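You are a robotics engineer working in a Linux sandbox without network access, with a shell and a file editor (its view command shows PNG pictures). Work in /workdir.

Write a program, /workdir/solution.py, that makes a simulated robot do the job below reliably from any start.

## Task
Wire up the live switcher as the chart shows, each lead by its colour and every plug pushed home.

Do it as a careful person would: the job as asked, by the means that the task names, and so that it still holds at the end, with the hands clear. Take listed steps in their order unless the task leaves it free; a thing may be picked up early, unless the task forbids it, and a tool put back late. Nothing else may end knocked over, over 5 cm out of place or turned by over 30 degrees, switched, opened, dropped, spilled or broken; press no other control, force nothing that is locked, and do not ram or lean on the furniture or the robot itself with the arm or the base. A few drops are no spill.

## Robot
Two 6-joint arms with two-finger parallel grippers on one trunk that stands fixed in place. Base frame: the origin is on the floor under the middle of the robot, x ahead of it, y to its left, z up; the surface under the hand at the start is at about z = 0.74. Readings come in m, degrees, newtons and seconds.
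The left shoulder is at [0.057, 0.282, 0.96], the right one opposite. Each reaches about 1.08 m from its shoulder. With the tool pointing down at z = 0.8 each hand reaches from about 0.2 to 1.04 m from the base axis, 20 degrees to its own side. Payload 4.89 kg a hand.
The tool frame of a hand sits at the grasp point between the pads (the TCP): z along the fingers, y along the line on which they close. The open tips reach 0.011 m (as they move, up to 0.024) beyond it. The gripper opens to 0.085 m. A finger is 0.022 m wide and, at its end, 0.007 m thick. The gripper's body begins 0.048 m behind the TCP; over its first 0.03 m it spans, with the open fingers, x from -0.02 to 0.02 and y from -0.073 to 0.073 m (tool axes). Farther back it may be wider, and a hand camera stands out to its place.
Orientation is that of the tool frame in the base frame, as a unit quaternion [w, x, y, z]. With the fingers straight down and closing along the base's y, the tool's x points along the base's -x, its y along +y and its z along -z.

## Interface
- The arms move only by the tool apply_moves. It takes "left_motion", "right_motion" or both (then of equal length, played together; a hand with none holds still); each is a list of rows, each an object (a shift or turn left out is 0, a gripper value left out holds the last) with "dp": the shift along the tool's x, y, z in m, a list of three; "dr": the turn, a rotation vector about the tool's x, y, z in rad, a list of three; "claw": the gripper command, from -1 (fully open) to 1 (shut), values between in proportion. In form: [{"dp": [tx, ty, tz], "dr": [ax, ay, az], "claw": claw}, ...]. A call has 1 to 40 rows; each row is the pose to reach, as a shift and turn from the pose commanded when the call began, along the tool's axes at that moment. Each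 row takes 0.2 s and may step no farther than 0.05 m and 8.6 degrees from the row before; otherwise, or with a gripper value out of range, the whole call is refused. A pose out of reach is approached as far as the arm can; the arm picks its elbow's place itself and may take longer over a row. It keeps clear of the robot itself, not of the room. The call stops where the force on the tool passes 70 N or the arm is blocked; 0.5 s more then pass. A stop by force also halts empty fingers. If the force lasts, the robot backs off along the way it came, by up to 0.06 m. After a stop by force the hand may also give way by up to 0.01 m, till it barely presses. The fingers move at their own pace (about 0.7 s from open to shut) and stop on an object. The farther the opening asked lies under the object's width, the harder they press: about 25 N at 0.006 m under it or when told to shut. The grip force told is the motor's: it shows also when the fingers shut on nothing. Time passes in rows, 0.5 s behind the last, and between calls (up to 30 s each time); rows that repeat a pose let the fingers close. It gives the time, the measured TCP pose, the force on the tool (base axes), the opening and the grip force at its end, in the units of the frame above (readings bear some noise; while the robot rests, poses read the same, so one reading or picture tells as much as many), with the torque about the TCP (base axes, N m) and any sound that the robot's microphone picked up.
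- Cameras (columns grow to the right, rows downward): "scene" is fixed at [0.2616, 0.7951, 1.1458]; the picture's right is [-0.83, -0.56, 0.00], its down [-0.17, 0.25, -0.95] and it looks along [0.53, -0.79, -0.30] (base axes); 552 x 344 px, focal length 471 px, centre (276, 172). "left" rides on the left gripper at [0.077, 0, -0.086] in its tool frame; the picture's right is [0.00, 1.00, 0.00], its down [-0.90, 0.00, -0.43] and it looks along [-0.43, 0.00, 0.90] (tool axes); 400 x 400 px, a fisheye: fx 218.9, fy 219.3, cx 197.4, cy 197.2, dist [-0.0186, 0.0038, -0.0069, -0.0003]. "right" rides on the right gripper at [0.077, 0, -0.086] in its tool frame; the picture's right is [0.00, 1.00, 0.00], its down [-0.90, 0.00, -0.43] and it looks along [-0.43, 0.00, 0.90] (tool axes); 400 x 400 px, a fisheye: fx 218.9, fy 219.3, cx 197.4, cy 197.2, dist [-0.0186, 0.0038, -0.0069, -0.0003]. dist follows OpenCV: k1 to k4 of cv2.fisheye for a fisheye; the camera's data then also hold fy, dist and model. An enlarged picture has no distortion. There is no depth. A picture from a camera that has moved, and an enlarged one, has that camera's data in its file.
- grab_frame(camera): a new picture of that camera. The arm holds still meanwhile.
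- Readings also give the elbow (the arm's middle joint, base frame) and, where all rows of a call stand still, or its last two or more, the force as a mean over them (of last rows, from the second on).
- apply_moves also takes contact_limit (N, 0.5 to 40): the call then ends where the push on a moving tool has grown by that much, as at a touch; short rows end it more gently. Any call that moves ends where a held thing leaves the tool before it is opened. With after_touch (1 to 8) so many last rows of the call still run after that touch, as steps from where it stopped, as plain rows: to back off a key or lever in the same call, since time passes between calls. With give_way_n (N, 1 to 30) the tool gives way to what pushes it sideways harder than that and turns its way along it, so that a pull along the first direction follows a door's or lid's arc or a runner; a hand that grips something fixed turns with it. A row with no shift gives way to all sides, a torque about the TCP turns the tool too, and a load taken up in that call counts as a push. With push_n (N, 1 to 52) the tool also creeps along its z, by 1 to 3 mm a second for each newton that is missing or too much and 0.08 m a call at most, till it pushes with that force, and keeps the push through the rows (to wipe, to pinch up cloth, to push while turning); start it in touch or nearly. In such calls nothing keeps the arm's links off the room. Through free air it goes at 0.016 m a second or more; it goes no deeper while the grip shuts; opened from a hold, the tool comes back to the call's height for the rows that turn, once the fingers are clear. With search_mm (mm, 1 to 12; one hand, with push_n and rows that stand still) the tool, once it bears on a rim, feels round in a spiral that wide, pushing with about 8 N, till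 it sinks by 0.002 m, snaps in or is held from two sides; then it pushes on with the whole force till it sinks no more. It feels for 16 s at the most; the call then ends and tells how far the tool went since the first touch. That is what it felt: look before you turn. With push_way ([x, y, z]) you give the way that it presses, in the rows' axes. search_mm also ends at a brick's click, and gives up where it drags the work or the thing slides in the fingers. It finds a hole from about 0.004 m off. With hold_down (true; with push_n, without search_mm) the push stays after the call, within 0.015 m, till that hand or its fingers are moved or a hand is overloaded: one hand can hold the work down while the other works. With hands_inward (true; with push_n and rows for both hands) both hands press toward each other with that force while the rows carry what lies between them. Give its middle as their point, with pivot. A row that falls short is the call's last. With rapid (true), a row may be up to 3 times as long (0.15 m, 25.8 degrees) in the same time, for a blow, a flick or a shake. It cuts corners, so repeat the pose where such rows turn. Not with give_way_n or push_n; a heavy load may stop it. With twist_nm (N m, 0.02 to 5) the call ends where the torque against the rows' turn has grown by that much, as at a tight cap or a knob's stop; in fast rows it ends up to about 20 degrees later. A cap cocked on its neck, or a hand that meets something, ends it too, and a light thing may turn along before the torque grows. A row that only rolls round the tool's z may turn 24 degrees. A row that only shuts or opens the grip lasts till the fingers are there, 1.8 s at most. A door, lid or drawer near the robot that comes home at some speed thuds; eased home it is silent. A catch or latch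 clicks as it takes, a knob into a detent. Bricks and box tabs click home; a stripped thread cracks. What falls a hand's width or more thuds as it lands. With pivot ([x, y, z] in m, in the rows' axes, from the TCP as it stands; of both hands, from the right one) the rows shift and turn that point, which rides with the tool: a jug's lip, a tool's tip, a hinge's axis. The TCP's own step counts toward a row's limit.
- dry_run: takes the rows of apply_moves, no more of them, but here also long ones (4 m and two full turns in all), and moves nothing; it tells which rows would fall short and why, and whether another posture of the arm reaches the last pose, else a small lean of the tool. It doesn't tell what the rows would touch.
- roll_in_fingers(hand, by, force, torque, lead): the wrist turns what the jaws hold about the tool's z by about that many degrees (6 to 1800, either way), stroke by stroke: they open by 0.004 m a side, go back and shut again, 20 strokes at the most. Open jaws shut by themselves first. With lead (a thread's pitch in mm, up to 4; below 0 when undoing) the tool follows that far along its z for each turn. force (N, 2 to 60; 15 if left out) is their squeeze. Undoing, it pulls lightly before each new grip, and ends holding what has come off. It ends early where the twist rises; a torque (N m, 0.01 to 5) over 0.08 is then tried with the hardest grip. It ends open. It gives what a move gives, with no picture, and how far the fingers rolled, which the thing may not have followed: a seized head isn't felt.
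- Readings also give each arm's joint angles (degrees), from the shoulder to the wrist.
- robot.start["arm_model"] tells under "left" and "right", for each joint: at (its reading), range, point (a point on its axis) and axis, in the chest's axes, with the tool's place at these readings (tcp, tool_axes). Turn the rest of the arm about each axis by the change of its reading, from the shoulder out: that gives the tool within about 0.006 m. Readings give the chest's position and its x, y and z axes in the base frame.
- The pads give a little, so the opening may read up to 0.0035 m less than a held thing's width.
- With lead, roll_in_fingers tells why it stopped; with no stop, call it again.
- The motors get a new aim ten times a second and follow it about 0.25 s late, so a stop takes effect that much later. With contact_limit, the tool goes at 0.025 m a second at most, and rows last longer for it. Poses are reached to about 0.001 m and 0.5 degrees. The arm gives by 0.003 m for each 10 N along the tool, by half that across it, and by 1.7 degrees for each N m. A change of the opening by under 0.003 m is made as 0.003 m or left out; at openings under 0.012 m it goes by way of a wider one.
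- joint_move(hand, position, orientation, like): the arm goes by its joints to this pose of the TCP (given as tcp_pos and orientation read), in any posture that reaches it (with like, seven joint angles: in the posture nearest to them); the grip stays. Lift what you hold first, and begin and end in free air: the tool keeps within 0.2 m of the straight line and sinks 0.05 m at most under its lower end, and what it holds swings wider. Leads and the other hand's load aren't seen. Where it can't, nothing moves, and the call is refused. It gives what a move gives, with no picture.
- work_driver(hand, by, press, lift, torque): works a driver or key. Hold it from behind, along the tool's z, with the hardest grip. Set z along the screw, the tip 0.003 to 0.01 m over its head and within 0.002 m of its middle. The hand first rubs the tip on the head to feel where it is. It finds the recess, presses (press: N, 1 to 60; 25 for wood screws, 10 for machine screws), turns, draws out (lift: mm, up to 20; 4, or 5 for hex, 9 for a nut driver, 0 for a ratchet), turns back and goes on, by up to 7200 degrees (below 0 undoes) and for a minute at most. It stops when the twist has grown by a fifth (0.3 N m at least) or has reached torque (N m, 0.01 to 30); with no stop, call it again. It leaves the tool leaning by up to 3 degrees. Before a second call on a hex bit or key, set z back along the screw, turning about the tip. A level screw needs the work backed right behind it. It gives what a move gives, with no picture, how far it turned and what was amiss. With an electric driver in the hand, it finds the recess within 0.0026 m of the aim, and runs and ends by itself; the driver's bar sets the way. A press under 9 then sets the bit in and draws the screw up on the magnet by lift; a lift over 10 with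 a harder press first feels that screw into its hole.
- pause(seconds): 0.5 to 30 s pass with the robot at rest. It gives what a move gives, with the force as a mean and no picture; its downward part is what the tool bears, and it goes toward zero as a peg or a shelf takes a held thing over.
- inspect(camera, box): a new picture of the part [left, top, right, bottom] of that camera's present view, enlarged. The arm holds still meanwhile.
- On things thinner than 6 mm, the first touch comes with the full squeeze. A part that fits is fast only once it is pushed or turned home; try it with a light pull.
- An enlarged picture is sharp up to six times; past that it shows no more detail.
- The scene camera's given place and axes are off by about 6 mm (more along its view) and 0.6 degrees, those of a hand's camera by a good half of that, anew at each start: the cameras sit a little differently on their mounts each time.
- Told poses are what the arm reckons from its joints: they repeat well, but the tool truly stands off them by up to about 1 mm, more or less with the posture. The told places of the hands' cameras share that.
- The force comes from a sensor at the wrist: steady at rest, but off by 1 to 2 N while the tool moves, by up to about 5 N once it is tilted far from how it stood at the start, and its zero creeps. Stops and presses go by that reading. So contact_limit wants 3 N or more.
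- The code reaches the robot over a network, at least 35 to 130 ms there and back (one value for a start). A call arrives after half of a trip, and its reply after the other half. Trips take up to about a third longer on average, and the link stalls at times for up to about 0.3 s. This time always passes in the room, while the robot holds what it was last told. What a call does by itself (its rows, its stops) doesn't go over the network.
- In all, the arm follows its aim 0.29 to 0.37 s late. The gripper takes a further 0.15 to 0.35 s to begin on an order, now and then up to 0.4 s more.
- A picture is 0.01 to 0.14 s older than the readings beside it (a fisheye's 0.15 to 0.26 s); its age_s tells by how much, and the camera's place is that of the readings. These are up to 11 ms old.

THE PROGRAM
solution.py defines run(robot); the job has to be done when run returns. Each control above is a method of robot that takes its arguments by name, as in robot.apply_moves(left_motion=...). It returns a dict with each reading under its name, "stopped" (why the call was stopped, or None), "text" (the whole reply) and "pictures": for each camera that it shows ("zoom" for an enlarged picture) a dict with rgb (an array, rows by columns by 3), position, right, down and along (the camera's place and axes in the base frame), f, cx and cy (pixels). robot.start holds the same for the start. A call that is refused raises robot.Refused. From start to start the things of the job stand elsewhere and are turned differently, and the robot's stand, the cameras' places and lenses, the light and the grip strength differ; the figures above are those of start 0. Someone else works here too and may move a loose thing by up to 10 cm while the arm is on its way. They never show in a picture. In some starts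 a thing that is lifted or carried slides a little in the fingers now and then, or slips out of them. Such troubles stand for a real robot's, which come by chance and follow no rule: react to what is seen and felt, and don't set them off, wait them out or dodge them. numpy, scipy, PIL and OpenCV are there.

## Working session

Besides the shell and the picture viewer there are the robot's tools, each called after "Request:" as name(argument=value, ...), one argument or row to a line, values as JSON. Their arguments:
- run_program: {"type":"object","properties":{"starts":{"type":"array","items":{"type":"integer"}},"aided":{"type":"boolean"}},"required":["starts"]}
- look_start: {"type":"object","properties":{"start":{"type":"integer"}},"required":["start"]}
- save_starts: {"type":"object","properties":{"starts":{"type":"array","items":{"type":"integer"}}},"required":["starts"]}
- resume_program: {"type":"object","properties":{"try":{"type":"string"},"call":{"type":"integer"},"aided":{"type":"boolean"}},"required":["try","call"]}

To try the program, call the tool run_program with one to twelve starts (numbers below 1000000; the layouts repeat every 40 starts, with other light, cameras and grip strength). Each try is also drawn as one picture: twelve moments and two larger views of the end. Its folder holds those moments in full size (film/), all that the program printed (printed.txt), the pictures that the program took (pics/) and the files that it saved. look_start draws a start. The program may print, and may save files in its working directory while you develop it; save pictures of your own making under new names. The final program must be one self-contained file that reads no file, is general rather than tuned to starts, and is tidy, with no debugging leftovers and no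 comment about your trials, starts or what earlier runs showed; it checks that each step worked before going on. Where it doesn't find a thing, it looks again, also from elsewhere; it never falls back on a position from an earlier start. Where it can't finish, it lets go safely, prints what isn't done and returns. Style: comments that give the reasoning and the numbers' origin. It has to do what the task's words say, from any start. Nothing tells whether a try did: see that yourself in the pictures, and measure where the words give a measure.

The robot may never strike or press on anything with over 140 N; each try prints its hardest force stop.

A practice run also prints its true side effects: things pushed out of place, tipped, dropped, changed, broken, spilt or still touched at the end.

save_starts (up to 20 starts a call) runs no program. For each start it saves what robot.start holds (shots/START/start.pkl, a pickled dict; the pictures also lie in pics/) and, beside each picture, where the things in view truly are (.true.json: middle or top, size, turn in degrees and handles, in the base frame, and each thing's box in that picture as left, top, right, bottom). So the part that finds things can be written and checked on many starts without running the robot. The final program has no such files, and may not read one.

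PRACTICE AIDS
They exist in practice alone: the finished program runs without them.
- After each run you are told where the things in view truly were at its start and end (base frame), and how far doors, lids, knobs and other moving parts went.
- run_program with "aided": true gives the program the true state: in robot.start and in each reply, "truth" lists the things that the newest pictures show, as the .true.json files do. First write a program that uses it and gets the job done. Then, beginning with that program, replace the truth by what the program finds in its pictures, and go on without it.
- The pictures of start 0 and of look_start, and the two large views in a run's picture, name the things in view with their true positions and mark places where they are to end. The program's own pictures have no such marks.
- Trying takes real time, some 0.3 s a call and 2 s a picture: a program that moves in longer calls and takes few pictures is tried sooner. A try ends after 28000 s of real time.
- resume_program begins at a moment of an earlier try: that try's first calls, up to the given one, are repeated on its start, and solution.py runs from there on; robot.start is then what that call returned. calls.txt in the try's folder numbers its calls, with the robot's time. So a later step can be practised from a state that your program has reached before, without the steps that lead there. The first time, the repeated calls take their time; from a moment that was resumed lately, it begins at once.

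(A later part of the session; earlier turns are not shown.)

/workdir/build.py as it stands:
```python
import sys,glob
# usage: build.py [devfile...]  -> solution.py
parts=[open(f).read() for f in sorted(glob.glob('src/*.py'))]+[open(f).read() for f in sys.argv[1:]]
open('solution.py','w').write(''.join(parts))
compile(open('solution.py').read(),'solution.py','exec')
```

```bash
cd /workdir && for d in runs/065_*; do echo "=== $d"; grep -E "STUCK|MISSED|PLUGGED|RESEAT|TROUBLE|pivot|left the" $d/log.txt | cut -c1-190; done
```

```text
=== runs/065_start30001
[70 t=87]   PLUGGED SWITCHER MIC (0.8521 0.1850 0.7800) [33.6  0.6 -2.8] 1.5deg
[108 t=154]   PLUGGED SWITCHER OUT (0.8516 0.0165 0.7800) [11.8 -0.6 -0.5] 1.4deg
[142 t=215]   PLUGGED SWITCHER USB (0.8504 -0.0254 0.7800) [11.1  0.5 -0.5] 1.4deg
[176 t=277]   PLUGGED SWITCHER CAM 2 (0.8521 0.0584 0.7800) [11.3 -0.4 -0.1] 1.6deg
[209 t=341]   PLUGGED RECORDER USB (0.8497 -0.1252 0.7800) [12.1  0.6 -0.3] 1.5deg
[244 t=405]   PLUGGED MICROPHONE OUT (0.8562 0.2846 0.7800) [54.6 -1.7  0.3] 1.6deg
[275 t=468]   PLUGGED MONITOR IN (0.8499 -0.2704 0.7800) [12.2  0.  -1. ] 1.3deg
[306 t=524]   PLUGGED CAMERA OUT (0.8519 0.4107 0.7800) [11.5 -0.4 -0.2] 1.4deg
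[317 t=548] RESEAT RECORDER USB (0.8347 -0.1260 0.7787) y2.6 p1.3 r-0.8 
[327 t=574]   PLUGGED RECORDER USB (0.8582 -0.1253 0.7800) [ 2.430e+01 -5.372e+02  1.000e-01] 4.5deg
[337 t=594] RESEAT MICROPHONE OUT (0.8352 0.2857 0.7798) y-1.8 p-2.2 r-0.2 
[346 t=617]   PLUGGED MICROPHONE OUT (0.8591 0.2829 0.7800) [  18.4 -125.8   -1.9] 4.6deg
=== runs/065_start30014
[82 t=107]   STUCK SWITCHER MIC (0.8983 0.0345 0.7800) [23.7  0.6 -1.7] 1.0deg
[83 t=116]   call {'push_n': 15, 'pivot': [-0.031540482269160314, 8.101774904902649e-05, 0.026996577355147905]} [0.8829, 0.0349, 0.7966] [-12.5, 1.8, 0.6] None []
[88 t=129]   STUCK SWITCHER MIC (0.9068 0.0348 0.7800) [37.2  0.4  0.1] 0.2deg
[93 t=139] RESEAT SWITCHER MIC (0.8781 0.0354 0.7793) y-0.4 p-1.5 r-0.1 
[97 t=150]   PLUGGED SWITCHER MIC (0.9022 0.0348 0.7800) [31.5  0.3  2.4] 3.5deg
[132 t=212]   PLUGGED SWITCHER USB (0.9007 -0.1749 0.7800) [11.3  0.2 -0.1] 1.1deg
[170 t=276]   PLUGGED SWITCHER OUT (0.9005 -0.1329 0.7800) [10.7  0.5 -0.2] 1.2deg
[205 t=345]   PLUGGED SWITCHER CAM 2 (0.9007 -0.0909 0.7800) [10.6  0.6 -0.9] 0.8deg
[245 t=422]   STUCK MICROPHONE OUT (0.8825 0.1227 0.7800) [56.4 -0.8 -0.4] 0.1deg
[246 t=431]   call {'push_n': 15, 'pivot': [-0.0324008424085709, 4.3472271018117216e-05, 0.027304178008852723]} [0.866, 0.1214, 0.7966] [-13.2, 0.4, 10.1] None []
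[249 t=439]   PLUGGED MICROPHONE OUT (0.9021 0.1240 0.7800) [76.4 -1.3  0.1] 1.3deg
[284 t=504]   PLUGGED RECORDER USB (0.9008 -0.2731 0.7800) [14.4  1.  -0.1] 1.4deg
[314 t=562]   PLUGGED MONITOR IN (0.9001 -0.4315 0.7800) [25.2 -1.5 -0.3] 1.2deg
[341 t=619]   PLUGGED CAMERA OUT (0.9008 0.2643 0.7800) [11.7 -0.1 -0.4] 1.1deg
[358 t=652] RESEAT MICROPHONE OUT (0.8827 0.1233 0.7797) y3.9 p-1.7 r-0.1 
[366 t=672]   PLUGGED MICROPHONE OUT (0.8997 0.1246 0.7800) [   7.7 -141.6   -5.5] 5.7deg
=== runs/065_start30026
[72 t=86]   PLUGGED SWITCHER USB (0.8510 -0.1255 0.7800) [11.8  0.3 -0.3] 1.4deg
[109 t=145]   PLUGGED SWITCHER OUT (0.8513 -0.0833 0.7800) [10.9  0.8  0.1] 0.9deg
[142 t=209]   PLUGGED SWITCHER CAM 2 (0.8513 -0.0417 0.7800) [11.   0.2 -0.3] 1.3deg
[176 t=267]   PLUGGED SWITCHER MIC (0.8531 0.0843 0.7800) [33.4  0.4  1.3] 0.6deg
[210 t=328]   PLUGGED RECORDER USB (0.8270 -0.2241 0.7800) [25.9 -0.1 -0.5] 0.8deg
[247 t=402]   STUCK MICROPHONE OUT (0.8572 0.1794 0.7800) [36.8  0.3 -0.1] 0.7deg
[248 t=410]   call {'push_n': 15, 'pivot': [-0.031362261106532605, 0.00022552344729138082, 0.026268721736182797]} [0.8335, 0.1794, 0.7968] [-11.9, 1.3, -1.0] None []
[253 t=423]   STUCK MICROPHONE OUT (0.8572 0.1794 0.7800) [36.4  0.1 -0.4] 0.1deg
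[258 t=432] RESEAT MICROPHONE OUT (0.8329 0.1801 0.7801) y-0.7 p-2.1 r-0.2 
[262 t=442]   PLUGGED MICROPHONE OUT (0.8522 0.1793 0.7800) [31.3 -0.   1.6] 3.2deg
[280 t=473]   call {'contact_limit': 6} [0.7482, -0.4604, 0.8028] [-0.7, -1.1, -1.4] stopped in row 5 (right hand): the held thing left the tool; the commanded pose is now the measured one [
[280 t=473] TROUBLE the right hand was stopped in row 5 (right hand): the held thing left the tool
[325 t=547]   PLUGGED CAMERA OUT (0.8518 0.3096 0.7800) [13.9 -0.1 -0.7] 1.1deg
[358 t=607]   PLUGGED MONITOR IN (0.8528 -0.3700 0.7800) [13.9  0.5 -0.1] 1.4deg
[380 t=649] RESEAT MONITOR IN (0.8346 -0.3703 0.7794) y0.0 p-0.7 r-0.1 
[390 t=674]   PLUGGED MONITOR IN (0.8585 -0.3701 0.7800) [19.4  0.5  0.5] 5.7deg
=== runs/065_start30039
[70 t=92]   PLUGGED SWITCHER MIC (0.8557 0.1853 0.7800) [35.6  0.2 -3.2] 1.6deg
[109 t=159]   PLUGGED SWITCHER USB (0.8515 -0.0252 0.7800) [12.3 -0.1 -0.3] 1.5deg
[146 t=226]   PLUGGED SWITCHER OUT (0.8508 0.0166 0.7800) [11.3 -0.4 -0.6] 1.4deg
[178 t=295]   PLUGGED SWITCHER CAM 2 (0.8521 0.0590 0.7800) [10.4 -0.1 -0.4] 0.6deg
[217 t=376]   MISSED RECORDER USB (0.8629 -0.1211 0.7800) [ 56.4   0.1 -10.4] 0.3deg
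[219 t=378] TROUBLE the orange plug sits so that the hand would meet a device
[271 t=473]   PLUGGED MICROPHONE OUT (0.8534 0.2749 0.7800) [47.8  0.8  0.4] 1.7deg
[304 t=539]   PLUGGED RECORDER USB (0.8504 -0.1202 0.7800) [11.1 -0.   0.1] 1.2deg
[332 t=597]   PLUGGED MONITOR IN (0.8503 -0.2702 0.7800) [11.7 -0.  -0.8] 0.9deg
[359 t=655]   PLUGGED CAMERA OUT (0.8513 0.4149 0.7800) [11.5  0.1 -1.1] 1.0deg
[376 t=691] RESEAT SWITCHER MIC (0.8359 0.1848 0.7795) y1.3 p-1.4 r-0.0 
[386 t=717]   PLUGGED SWITCHER MIC (0.8589 0.1853 0.7800) [  12.6 -229.7   -5.8] 3.8deg
[391 t=727] RESEAT MICROPHONE OUT (0.8329 0.2746 0.7794) y4.6 p-1.5 r-0.1 
[400 t=751]   PLUGGED MICROPHONE OUT (0.8564 0.2784 0.7800) [  11.4 -138.7   -6. ] 5.4deg
```

```bash
cd /workdir && python3 build.py && diff solution_056.py solution.py; awk 'length>120' solution.py | wc -l; python3 -m pyflakes solution.py 2>/dev/null; grep -nE "open\(|pickle|imwrite|truth|np\.load|np\.save" solution.py; cp solution.py solution_066.py; rm -rf src_066; cp -r src src_066
```

```text
647a648,652
>     def rock(self, force, way, degrees, pivot):
>         """Presses while it tips once to and fro about a point in the tool's frame."""
>         rows = [{"dr": [0, angle, 0]} for angle in np.radians(degrees) * np.sin(np.linspace(0, 2 * np.pi, 40))]
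>         self.play(rows, push_n=force, push_way=(self.pose.R.T @ way).tolist(), pivot=pivot.tolist())
> 
1182c1187
<     def push_home(self, hand, socket, held):
---
>     def push_home(self, hand, socket, held, binding=False):
1189a1195,1196
>         if binding:     # seen from above, a plug's tilt is unsure by up to 5 degrees, which wedges a long tip
>             hand.rock(15, way, 5, held([kind.nose - kind.tip / 2, 0, 0]))
1218a1226,1227
>             if socket.plugged and not socket.latched:
>                 self.push_home(hand, socket, held, binding=True)
0
```

Request:
run_program(
  starts=[40030,40031,40032,40033,40034,40035,40036,40037,40038,40039],
)

```text
start 40030: the program ran to its end; ended at 582 s after 335 calls; force stops 0; side effects: none; picture: runs/066_start40030/film.png
truly, at the start (base frame, m): yellow lead middle [0.641, 0.168, 0.743]; yellow plug middle [0.687, 0.381, 0.746], turned -75.0 degrees; yellow plug middle [0.786, 0.004, 0.746], turned -75.0 degrees; green lead middle [0.688, 0.18, 0.743]; green plug middle [0.788, 0.263, 0.747], turned -105.0 degrees; green plug middle [0.736, 0.059, 0.747], turned -105.0 degrees; blue lead middle [0.581, -0.219, 0.737]; blue plug middle [0.64, -0.009, 0.746], turned -79.0 degrees; blue plug middle [0.713, -0.392, 0.746], turned -79.0 degrees; orange lead middle [0.705, -0.294, 0.747]; orange plug middle [0.755, -0.183, 0.745], turned -81.0 degrees; orange plug middle [0.786, -0.391, 0.745], turned -81.0 degrees; monitor middle [0.906, -0.375, 0.842], turned -91.0 degrees; recorder middle [0.919, -0.225, 0.775], turned -90.0 degrees; desk microphone middle [0.911, 0.181, 0.872], turned -94.0 degrees; switcher middle [0.919, -0.02, 0.78], turned -90.0 degrees
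truly, at the end (base frame, m): yellow lead middle [0.723, 0.137, 0.757]; yellow plug middle [0.835, 0.315, 0.78], turned -90.0 degrees; yellow plug middle [0.834, -0.041, 0.78], turned -90.0 degrees; green lead middle [0.746, 0.136, 0.772]; green plug middle [0.842, 0.185, 0.78], turned -94.0 degrees; green plug middle [0.845, 0.084, 0.78], turned -90.0 degrees; blue lead middle [0.701, -0.223, 0.758]; blue plug middle [0.834, -0.083, 0.78], turned -90.0 degrees; blue plug middle [0.821, -0.373, 0.78], turned -91.0 degrees; orange lead middle [0.749, -0.168, 0.775]; orange plug middle [0.834, -0.125, 0.78], turned -91.0 degrees; orange plug middle [0.834, -0.224, 0.78], turned -90.0 degrees; desk microphone middle [0.918, 0.18, 0.872], turned -94.0 degrees; monitor middle [0.907, -0.375, 0.842], turned -91.0 degrees; remote camera middle [0.92, 0.315, 0.817], turned -90.0 degrees; recorder middle [0.92, -0.225, 0.775], turned -90.0 degrees
chart: CAMERA OUT - yellow - SWITCHER CAM 2
chart: RECORDER USB - orange - SWITCHER USB
chart: MICROPHONE OUT - green - SWITCHER MIC
chart: MONITOR IN - blue - SWITCHER OUT
done: every plug is home

start 40031: the program ran to its end; ended at 580 s after 313 calls; force stops 0; side effects: none; picture: runs/066_start40031/film.png
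truly, at the start (base frame, m): yellow lead middle [0.733, 0.206, 0.743]; yellow plug middle [0.83, 0.402, 0.746], turned -90.0 degrees; yellow plug middle [0.833, 0.012, 0.746], turned -90.0 degrees; green lead middle [0.747, 0.154, 0.743]; green plug middle [0.815, 0.265, 0.747], turned -86.0 degrees; green plug middle [0.831, 0.055, 0.747], turned -86.0 degrees; blue lead middle [0.66, -0.252, 0.742]; blue plug middle [0.813, -0.097, 0.746], turned -108.0 degrees; blue plug middle [0.692, -0.468, 0.746], turned -108.0 degrees; orange lead middle [0.694, -0.305, 0.743]; orange plug middle [0.751, -0.195, 0.745], turned -85.0 degrees; orange plug middle [0.769, -0.404, 0.745], turned -85.0 degrees
truly, at the end (base frame, m): yellow lead middle [0.774, 0.088, 0.757]; yellow plug middle [0.885, 0.265, 0.78], turned -90.0 degrees; yellow plug middle [0.884, -0.091, 0.78], turned -90.0 degrees; green lead middle [0.787, 0.076, 0.772]; green plug middle [0.873, 0.128, 0.78], turned -93.0 degrees; green plug middle [0.895, 0.034, 0.78], turned -90.0 degrees; blue lead middle [0.757, -0.275, 0.758]; blue plug middle [0.884, -0.133, 0.78], turned -90.0 degrees; blue plug middle [0.884, -0.42, 0.78], turned -90.0 degrees; orange lead middle [0.799, -0.223, 0.767]; orange plug middle [0.884, -0.175, 0.78], turned -91.0 degrees; orange plug middle [0.884, -0.275, 0.78], turned -90.0 degrees; desk microphone middle [0.948, 0.125, 0.872], turned -92.0 degrees; remote camera middle [0.971, 0.265, 0.817], turned -90.0 degrees; recorder middle [0.97, -0.275, 0.775], turned -90.0 degrees; monitor middle [0.97, -0.42, 0.842], turned -90.0 degrees
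chart: CAMERA OUT - yellow - SWITCHER CAM 2
chart: RECORDER USB - orange - SWITCHER USB
chart: MICROPHONE OUT - green - SWITCHER MIC
chart: MONITOR IN - blue - SWITCHER OUT
done: every plug is home

start 40032: the program ran to its end; ended at 621 s after 356 calls; force stops 0; side effects: none; picture: runs/066_start40032/film.png
truly, at the start (base frame, m): yellow lead middle [0.62, 0.063, 0.707]; yellow plug middle [0.682, 0.269, 0.751], turned -68.0 degrees; yellow plug middle [0.731, -0.119, 0.75], turned -94.0 degrees; green lead middle [0.727, 0.219, 0.743]; green plug middle [0.828, 0.3, 0.747], turned -105.0 degrees; green plug middle [0.774, 0.098, 0.747], turned -105.0 degrees; blue lead middle [0.677, -0.194, 0.743]; blue plug middle [0.797, -0.015, 0.746], turned -99.0 degrees; blue plug middle [0.747, -0.402, 0.746], turned -98.0 degrees; orange lead middle [0.767, -0.245, 0.743]; orange plug middle [0.833, -0.14, 0.745], turned -90.0 degrees; orange plug middle [0.833, -0.35, 0.745], turned -90.0 degrees
truly, at the end (base frame, m): yellow lead middle [0.773, 0.136, 0.757]; yellow plug middle [0.884, 0.314, 0.78], turned -90.0 degrees; yellow plug middle [0.884, -0.041, 0.78], turned -90.0 degrees; green lead middle [0.797, 0.13, 0.773]; green plug middle [0.895, 0.179, 0.78], turned -90.0 degrees; green plug middle [0.895, 0.084, 0.78], turned -90.0 degrees; blue lead middle [0.752, -0.219, 0.758]; blue plug middle [0.884, -0.083, 0.78], turned -90.0 degrees; blue plug middle [0.876, -0.37, 0.78], turned -96.0 degrees; orange lead middle [0.797, -0.17, 0.767]; orange plug middle [0.884, -0.125, 0.78], turned -91.0 degrees; orange plug middle [0.882, -0.223, 0.78], turned -90.0 degrees; desk microphone middle [0.97, 0.179, 0.872],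 turned -90.0 degrees; monitor middle [0.961, -0.379, 0.842], turned -96.0 degrees; remote camera middle [0.97, 0.314, 0.817], turned -90.0 degrees; recorder middle [0.968, -0.223, 0.775], turned -90.0 degrees
chart: CAMERA OUT - yellow - SWITCHER CAM 2
chart: RECORDER USB - orange - SWITCHER USB
chart: MICROPHONE OUT - green - SWITCHER MIC
chart: MONITOR IN - blue - SWITCHER OUT
done: every plug is home

start 40033: the program ran to its end; ended at 652 s after 365 calls; force stops 0; side effects: none; picture: runs/066_start40033/film.png
truly, at the start (base frame, m): yellow lead middle [0.654, 0.201, 0.744]; yellow plug middle [0.759, 0.393, 0.746], turned -89.0 degrees; yellow plug middle [0.755, 0.004, 0.746], turned -93.0 degrees; green lead middle [0.653, 0.2, 0.744]; green plug middle [0.761, 0.283, 0.747], turned -102.0 degrees; green plug middle [0.695, 0.085, 0.747], turned -102.0 degrees; blue lead middle [0.607, -0.228, 0.743]; blue plug middle [0.681, -0.023, 0.746], turned -83.0 degrees; blue plug middle [0.727, -0.411, 0.746], turned -83.0 degrees; orange lead middle [0.648, -0.259, 0.743]; orange plug middle [0.706, -0.15, 0.745], turned -86.0 degrees; orange plug middle [0.721, -0.359, 0.745], turned -86.0 degrees; monitor middle [0.919, -0.37, 0.842], turned -90.0 degrees; recorder middle [0.912, -0.217, 0.775], turned -90.0 degrees
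truly, at the end (base frame, m): yellow lead middle [0.728, 0.143, 0.759]; yellow plug middle [0.833, 0.32, 0.78], turned -89.0 degrees; yellow plug middle [0.834, -0.041, 0.78], turned -90.0 degrees; green lead middle [0.744, 0.122, 0.762]; green plug middle [0.835, 0.171, 0.78], turned -84.0 degrees; green plug middle [0.845, 0.084, 0.78], turned -89.0 degrees; blue lead middle [0.707, -0.225, 0.758]; blue plug middle [0.834, -0.083, 0.78], turned -90.0 degrees; blue plug middle [0.834, -0.37, 0.78], turned -90.0 degrees; orange lead middle [0.748, -0.168, 0.766]; orange plug middle [0.834, -0.125, 0.78], turned -91.0 degrees; orange plug middle [0.834, -0.217, 0.779], turned -89.0 degrees; desk microphone middle [0.91, 0.18, 0.872], turned -83.0 degrees; remote camera middle [0.919, 0.322, 0.817], turned -89.0 degrees; recorder middle [0.92, -0.217, 0.775], turned -90.0 degrees; monitor middle [0.92, -0.37, 0.842], turned -90.0 degrees
chart: CAMERA OUT - yellow - SWITCHER CAM 2
chart: RECORDER USB - orange - SWITCHER USB
chart: MICROPHONE OUT - green - SWITCHER MIC
chart: MONITOR IN - blue - SWITCHER OUT
done: every plug is home

start 40034: the program ran to its end; ended at 574 s after 334 calls; force stops 0; side effects: none; picture: runs/066_start40034/film.png
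truly, at the start (base frame, m): yellow lead middle [0.684, 0.247, 0.743]; yellow plug middle [0.793, 0.436, 0.746], turned -93.0 degrees; yellow plug middle [0.771, 0.046, 0.746], turned -93.0 degrees; green lead middle [0.69, 0.183, 0.743]; green plug middle [0.753, 0.297, 0.747], turned -83.0 degrees; green plug middle [0.779, 0.088, 0.747], turned -83.0 degrees; blue lead middle [0.624, -0.236, 0.743]; blue plug middle [0.661, -0.021, 0.746], turned -73.0 degrees; blue plug middle [0.774, -0.395, 0.746], turned -73.0 degrees; orange lead middle [0.662, -0.202, 0.743]; orange plug middle [0.729, -0.098, 0.745], turned -90.0 degrees; orange plug middle [0.728, -0.308, 0.745], turned -90.0 degrees; monitor middle [0.92, -0.37, 0.842], turned -90.0 degrees; recorder middle [0.908, -0.217, 0.775], turned -89.0 degrees; desk microphone middle [0.91, 0.173, 0.872], turned -92.0 degrees; remote camera middle [0.92, 0.315, 0.817], turned -90.0 degrees
truly, at the end (base frame, m): yellow lead middle [0.723, 0.137, 0.757]; yellow plug middle [0.834, 0.315, 0.78], turned -90.0 degrees; yellow plug middle [0.834, -0.041, 0.78], turned -90.0 degrees; green lead middle [0.747, 0.128, 0.772]; green plug middle [0.844, 0.172, 0.78], turned -92.0 degrees; green plug middle [0.845, 0.085, 0.78], turned -90.0 degrees; blue lead middle [0.707, -0.225, 0.758]; blue plug middle [0.834, -0.083, 0.78], turned -90.0 degrees; blue plug middle [0.834, -0.37, 0.78], turned -90.0 degrees; orange lead middle [0.744, -0.168, 0.768]; orange plug middle [0.834, -0.124, 0.78], turned -91.0 degrees; orange plug middle [0.825, -0.22, 0.78], turned -88.0 degrees; recorder middle [0.911, -0.217, 0.775], turned -88.0 degrees; desk microphone middle [0.92, 0.17, 0.872], turned -91.0 degrees; remote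 camera middle [0.92, 0.315, 0.817], turned -90.0 degrees; monitor middle [0.92, -0.37, 0.842], turned -90.0 degrees
chart: CAMERA OUT - yellow - SWITCHER CAM 2
chart: RECORDER USB - orange - SWITCHER USB
chart: MICROPHONE OUT - green - SWITCHER MIC
chart: MONITOR IN - blue - SWITCHER OUT
done: every plug is home

start 40035: the program ran to its end; ended at 748 s after 423 calls; force stops 0; side effects: none; picture: runs/066_start40035/film.png
truly, at the start (base frame, m): yellow lead middle [0.734, 0.191, 0.743]; yellow plug middle [0.825, 0.39, 0.746], turned -88.0 degrees; yellow plug middle [0.84, 0.0, 0.746], turned -88.0 degrees; green lead middle [0.751, 0.186, 0.743]; green plug middle [0.838, 0.282, 0.747], turned -96.0 degrees; green plug middle [0.816, 0.074, 0.747], turned -96.0 degrees; blue lead middle [0.712, -0.293, 0.743]; blue plug middle [0.783, -0.087, 0.746], turned -82.0 degrees; blue plug middle [0.835, -0.473, 0.746], turned -82.0 degrees; orange lead middle [0.737, -0.314, 0.743]; orange plug middle [0.749, -0.19, 0.745], turned -63.0 degrees; orange plug middle [0.843, -0.378, 0.745], turned -63.0 degrees; remote camera middle [0.97, 0.265, 0.817], turned -90.0 degrees; desk microphone middle [0.97, 0.13, 0.872], turned -90.0 degrees
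truly, at the end (base frame, m): yellow lead middle [0.774, 0.087, 0.757]; yellow plug middle [0.884, 0.264, 0.78], turned -90.0 degrees; yellow plug middle [0.884, -0.091, 0.78], turned -90.0 degrees; green lead middle [0.797, 0.081, 0.77]; green plug middle [0.895, 0.129, 0.78], turned -90.0 degrees; green plug middle [0.895, 0.035, 0.78], turned -90.0 degrees; blue lead middle [0.757, -0.275, 0.758]; blue plug middle [0.884, -0.133, 0.78], turned -90.0 degrees; blue plug middle [0.883, -0.42, 0.78], turned -90.0 degrees; orange lead middle [0.799, -0.224, 0.767]; orange plug middle [0.884, -0.175, 0.78], turned -91.0 degrees; orange plug middle [0.884, -0.276, 0.78], turned -89.0 degrees; desk microphone middle [0.97, 0.129, 0.872], turned -90.0 degrees; remote camera middle [0.97, 0.264, 0.817], turned -90.0 degrees; recorder middle [0.97, -0.275, 0.775], turned -90.0 degrees; monitor middle [0.969, -0.42, 0.842], turned -90.0 degrees
chart: CAMERA OUT - yellow - SWITCHER CAM 2
chart: RECORDER USB - orange - SWITCHER USB
chart: MICROPHONE OUT - green - SWITCHER MIC
chart: MONITOR IN - blue - SWITCHER OUT
once more, as there is no room for the fingers round the yellow plug
done: every plug is home

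start 40036: the program ran to its end; ended at 644 s after 353 calls; force stops 0; side effects: none; picture: runs/066_start40036/film.png
truly, at the start (base frame, m): yellow lead middle [0.661, 0.021, 0.742]; yellow plug middle [0.706, 0.229, 0.746], turned -73.0 degrees; yellow plug middle [0.822, -0.104, 0.746], turned -62.0 degrees; green lead middle [0.713, 0.092, 0.743]; green plug middle [0.781, 0.203, 0.747], turned -85.0 degrees; green plug middle [0.798, -0.006, 0.747], turned -85.0 degrees; blue lead middle [0.656, -0.268, 0.743]; blue plug middle [0.757, -0.075, 0.746], turned -91.0 degrees; blue plug middle [0.752, -0.464, 0.746], turned -91.0 degrees; orange lead middle [0.75, -0.338, 0.743]; orange plug middle [0.784, -0.218, 0.745], turned -74.0 degrees; orange plug middle [0.843, -0.42, 0.745], turned -74.0 degrees
truly, at the end (base frame, m): yellow lead middle [0.771, 0.088, 0.757]; yellow plug middle [0.883, 0.266, 0.78], turned -89.0 degrees; yellow plug middle [0.884, -0.091, 0.78], turned -90.0 degrees; green lead middle [0.795, 0.071, 0.77]; green plug middle [0.892, 0.119, 0.78], turned -85.0 degrees; green plug middle [0.895, 0.035, 0.78], turned -90.0 degrees; blue lead middle [0.754, -0.271, 0.758]; blue plug middle [0.884, -0.133, 0.78], turned -90.0 degrees; blue plug middle [0.88, -0.421, 0.78], turned -94.0 degrees; orange lead middle [0.799, -0.223, 0.768]; orange plug middle [0.884, -0.174, 0.78], turned -91.0 degrees; orange plug middle [0.884, -0.275, 0.78], turned -90.0 degrees; desk microphone middle [0.967, 0.125, 0.872], turned -85.0 degrees; remote camera middle [0.969, 0.267, 0.817], turned -89.0 degrees; recorder middle [0.97, -0.275, 0.775], turned -90.0 degrees; monitor middle [0.965, -0.427, 0.842], turned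 -94.0 degrees
chart: CAMERA OUT - yellow - SWITCHER CAM 2
chart: RECORDER USB - orange - SWITCHER USB
chart: MICROPHONE OUT - green - SWITCHER MIC
chart: MONITOR IN - blue - SWITCHER OUT
done: every plug is home

start 40037: the program ran to its end; ended at 577 s after 318 calls; force stops 0; side effects: none; picture: runs/066_start40037/film.png
truly, at the start (base frame, m): yellow lead middle [0.644, 0.222, 0.743]; yellow plug middle [0.796, 0.379, 0.746], turned -108.0 degrees; yellow plug middle [0.679, 0.007, 0.746], turned -107.0 degrees; green lead middle [0.681, 0.205, 0.743]; green plug middle [0.742, 0.32, 0.747], turned -82.0 degrees; green plug middle [0.772, 0.112, 0.747], turned -82.0 degrees; blue lead middle [0.651, -0.277, 0.743]; blue plug middle [0.731, -0.075, 0.746], turned -85.0 degrees; blue plug middle [0.765, -0.463, 0.746], turned -85.0 degrees; orange lead middle [0.719, -0.247, 0.743]; orange plug middle [0.77, -0.134, 0.745], turned -82.0 degrees; orange plug middle [0.8, -0.341, 0.745], turned -82.0 degrees; desk microphone middle [0.92, 0.18, 0.872], turned -90.0 degrees; remote camera middle [0.92, 0.315, 0.817], turned -90.0 degrees; recorder middle [0.919, -0.225, 0.775], turned -90.0 degrees; switcher middle [0.919, -0.02, 0.78], turned -90.0 degrees
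truly, at the end (base frame, m): yellow lead middle [0.723, 0.137, 0.757]; yellow plug middle [0.835, 0.314, 0.78], turned -90.0 degrees; yellow plug middle [0.834, -0.041, 0.78], turned -90.0 degrees; green lead middle [0.748, 0.131, 0.768]; green plug middle [0.845, 0.18, 0.78], turned -90.0 degrees; green plug middle [0.845, 0.084, 0.78], turned -90.0 degrees; blue lead middle [0.707, -0.225, 0.758]; blue plug middle [0.834, -0.083, 0.78], turned -90.0 degrees; blue plug middle [0.834, -0.37, 0.78], turned -90.0 degrees; orange lead middle [0.748, -0.173, 0.769]; orange plug middle [0.834, -0.125, 0.78], turned -91.0 degrees; orange plug middle [0.834, -0.225, 0.78], turned -90.0 degrees; desk microphone middle [0.921, 0.18, 0.872], turned -90.0 degrees; remote camera middle [0.921, 0.315, 0.817], turned -90.0 degrees; recorder middle [0.92, -0.225, 0.775], turned -90.0 degrees; monitor middle [0.92, -0.37, 0.842], turned -90.0 degrees
chart: CAMERA OUT - yellow - SWITCHER CAM 2
chart: RECORDER USB - orange - SWITCHER USB
chart: MICROPHONE OUT - green - SWITCHER MIC
chart: MONITOR IN - blue - SWITCHER OUT
done: every plug is home

start 40038: the program ran to its end; ended at 565 s after 321 calls; force stops 0; side effects: none; picture: runs/066_start40038/film.png
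truly, at the start (base frame, m): yellow lead middle [0.668, 0.127, 0.743]; yellow plug middle [0.741, 0.323, 0.746], turned -91.0 degrees; yellow plug middle [0.767, -0.064, 0.746], turned -86.0 degrees; green lead middle [0.677, 0.109, 0.747]; green plug middle [0.737, 0.206, 0.747], turned -94.0 degrees; green plug middle [0.776, 0.043, 0.747], turned -66.0 degrees; blue lead middle [0.637, -0.298, 0.743]; blue plug middle [0.774, -0.128, 0.746], turned -102.0 degrees; blue plug middle [0.691, -0.51, 0.746], turned -102.0 degrees; orange lead middle [0.697, -0.278, 0.743]; orange plug middle [0.793, -0.2, 0.745], turned -109.0 degrees; orange plug middle [0.726, -0.399, 0.745], turned -109.0 degrees; remote camera middle [0.92, 0.265, 0.817], turned -90.0 degrees; recorder middle [0.919, -0.275, 0.775], turned -90.0 degrees; monitor middle [0.916, -0.423, 0.842], turned -89.0 degrees; desk microphone middle [0.914, 0.133, 0.872], turned -93.0 degrees
truly, at the end (base frame, m): yellow lead middle [0.723, 0.086, 0.757]; yellow plug middle [0.835, 0.264, 0.78], turned -90.0 degrees; yellow plug middle [0.834, -0.091, 0.78], turned -90.0 degrees; green lead middle [0.747, 0.086, 0.775]; green plug middle [0.843, 0.136, 0.78], turned -94.0 degrees; green plug middle [0.845, 0.034, 0.78], turned -89.0 degrees; blue lead middle [0.706, -0.277, 0.758]; blue plug middle [0.834, -0.133, 0.78], turned -90.0 degrees; blue plug middle [0.83, -0.424, 0.78], turned -89.0 degrees; orange lead middle [0.749, -0.223, 0.767]; orange plug middle [0.834, -0.175, 0.78], turned -91.0 degrees; orange plug middle [0.834, -0.275, 0.78], turned -90.0 degrees; desk microphone middle [0.918, 0.132, 0.872], turned -93.0 degrees; monitor middle [0.916, -0.423, 0.842], turned -89.0 degrees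; remote camera middle [0.921, 0.265, 0.817], turned -90.0 degrees; recorder middle [0.92, -0.275, 0.775], turned -90.0 degrees
chart: CAMERA OUT - yellow - SWITCHER CAM 2
chart: RECORDER USB - orange - SWITCHER USB
chart: MICROPHONE OUT - green - SWITCHER MIC
chart: MONITOR IN - blue - SWITCHER OUT
done: every plug is home

start 40039: the program ran to its end; ended at 605 s after 338 calls; force stops 0; side effects: none; picture: runs/066_start40039/film.png
truly, at the start (base frame, m): yellow lead middle [0.671, 0.304, 0.743]; yellow plug middle [0.737, 0.506, 0.746], turned -85.0 degrees; yellow plug middle [0.792, 0.124, 0.746], turned -80.0 degrees; green lead middle [0.658, 0.299, 0.747]; green plug middle [0.748, 0.384, 0.747], turned -104.0 degrees; green plug middle [0.725, 0.2, 0.747], turned -87.0 degrees; blue lead middle [0.601, -0.118, 0.742]; blue plug middle [0.737, 0.052, 0.746], turned -102.0 degrees; blue plug middle [0.656, -0.33, 0.746], turned -102.0 degrees; orange lead middle [0.68, -0.182, 0.743]; orange plug middle [0.733, -0.07, 0.745], turned -83.0 degrees; orange plug middle [0.758, -0.279, 0.745], turned -83.0 degrees; desk microphone middle [0.906, 0.279, 0.872], turned -84.0 degrees; recorder middle [0.867, -0.119, 0.775], turned -92.0 degrees; remote camera middle [0.92, 0.415, 0.817], turned -90.0 degrees
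truly, at the end (base frame, m): yellow lead middle [0.724, 0.236, 0.757]; yellow plug middle [0.835, 0.414, 0.78], turned -90.0 degrees; yellow plug middle [0.834, 0.058, 0.78], turned -90.0 degrees; green lead middle [0.745, 0.222, 0.769]; green plug middle [0.841, 0.273, 0.78], turned -85.0 degrees; green plug middle [0.845, 0.185, 0.78], turned -90.0 degrees; blue lead middle [0.707, -0.125, 0.757]; blue plug middle [0.834, 0.017, 0.779], turned -91.0 degrees; blue plug middle [0.834, -0.271, 0.78], turned -90.0 degrees; orange lead middle [0.726, -0.054, 0.768]; orange plug middle [0.834, -0.025, 0.78], turned -91.0 degrees; orange plug middle [0.784, -0.116, 0.78], turned -92.0 degrees; recorder middle [0.87, -0.119, 0.775], turned -92.0 degrees; desk microphone middle [0.917, 0.28, 0.872], turned -85.0 degrees; remote camera middle [0.921, 0.415, 0.817], turned -90.0 degrees; monitor middle [0.92, -0.27, 0.842], turned -90.0 degrees
chart: CAMERA OUT - yellow - SWITCHER CAM 2
chart: RECORDER USB - orange - SWITCHER USB
chart: MICROPHONE OUT - green - SWITCHER MIC
chart: MONITOR IN - blue - SWITCHER OUT
done: every plug is home
```

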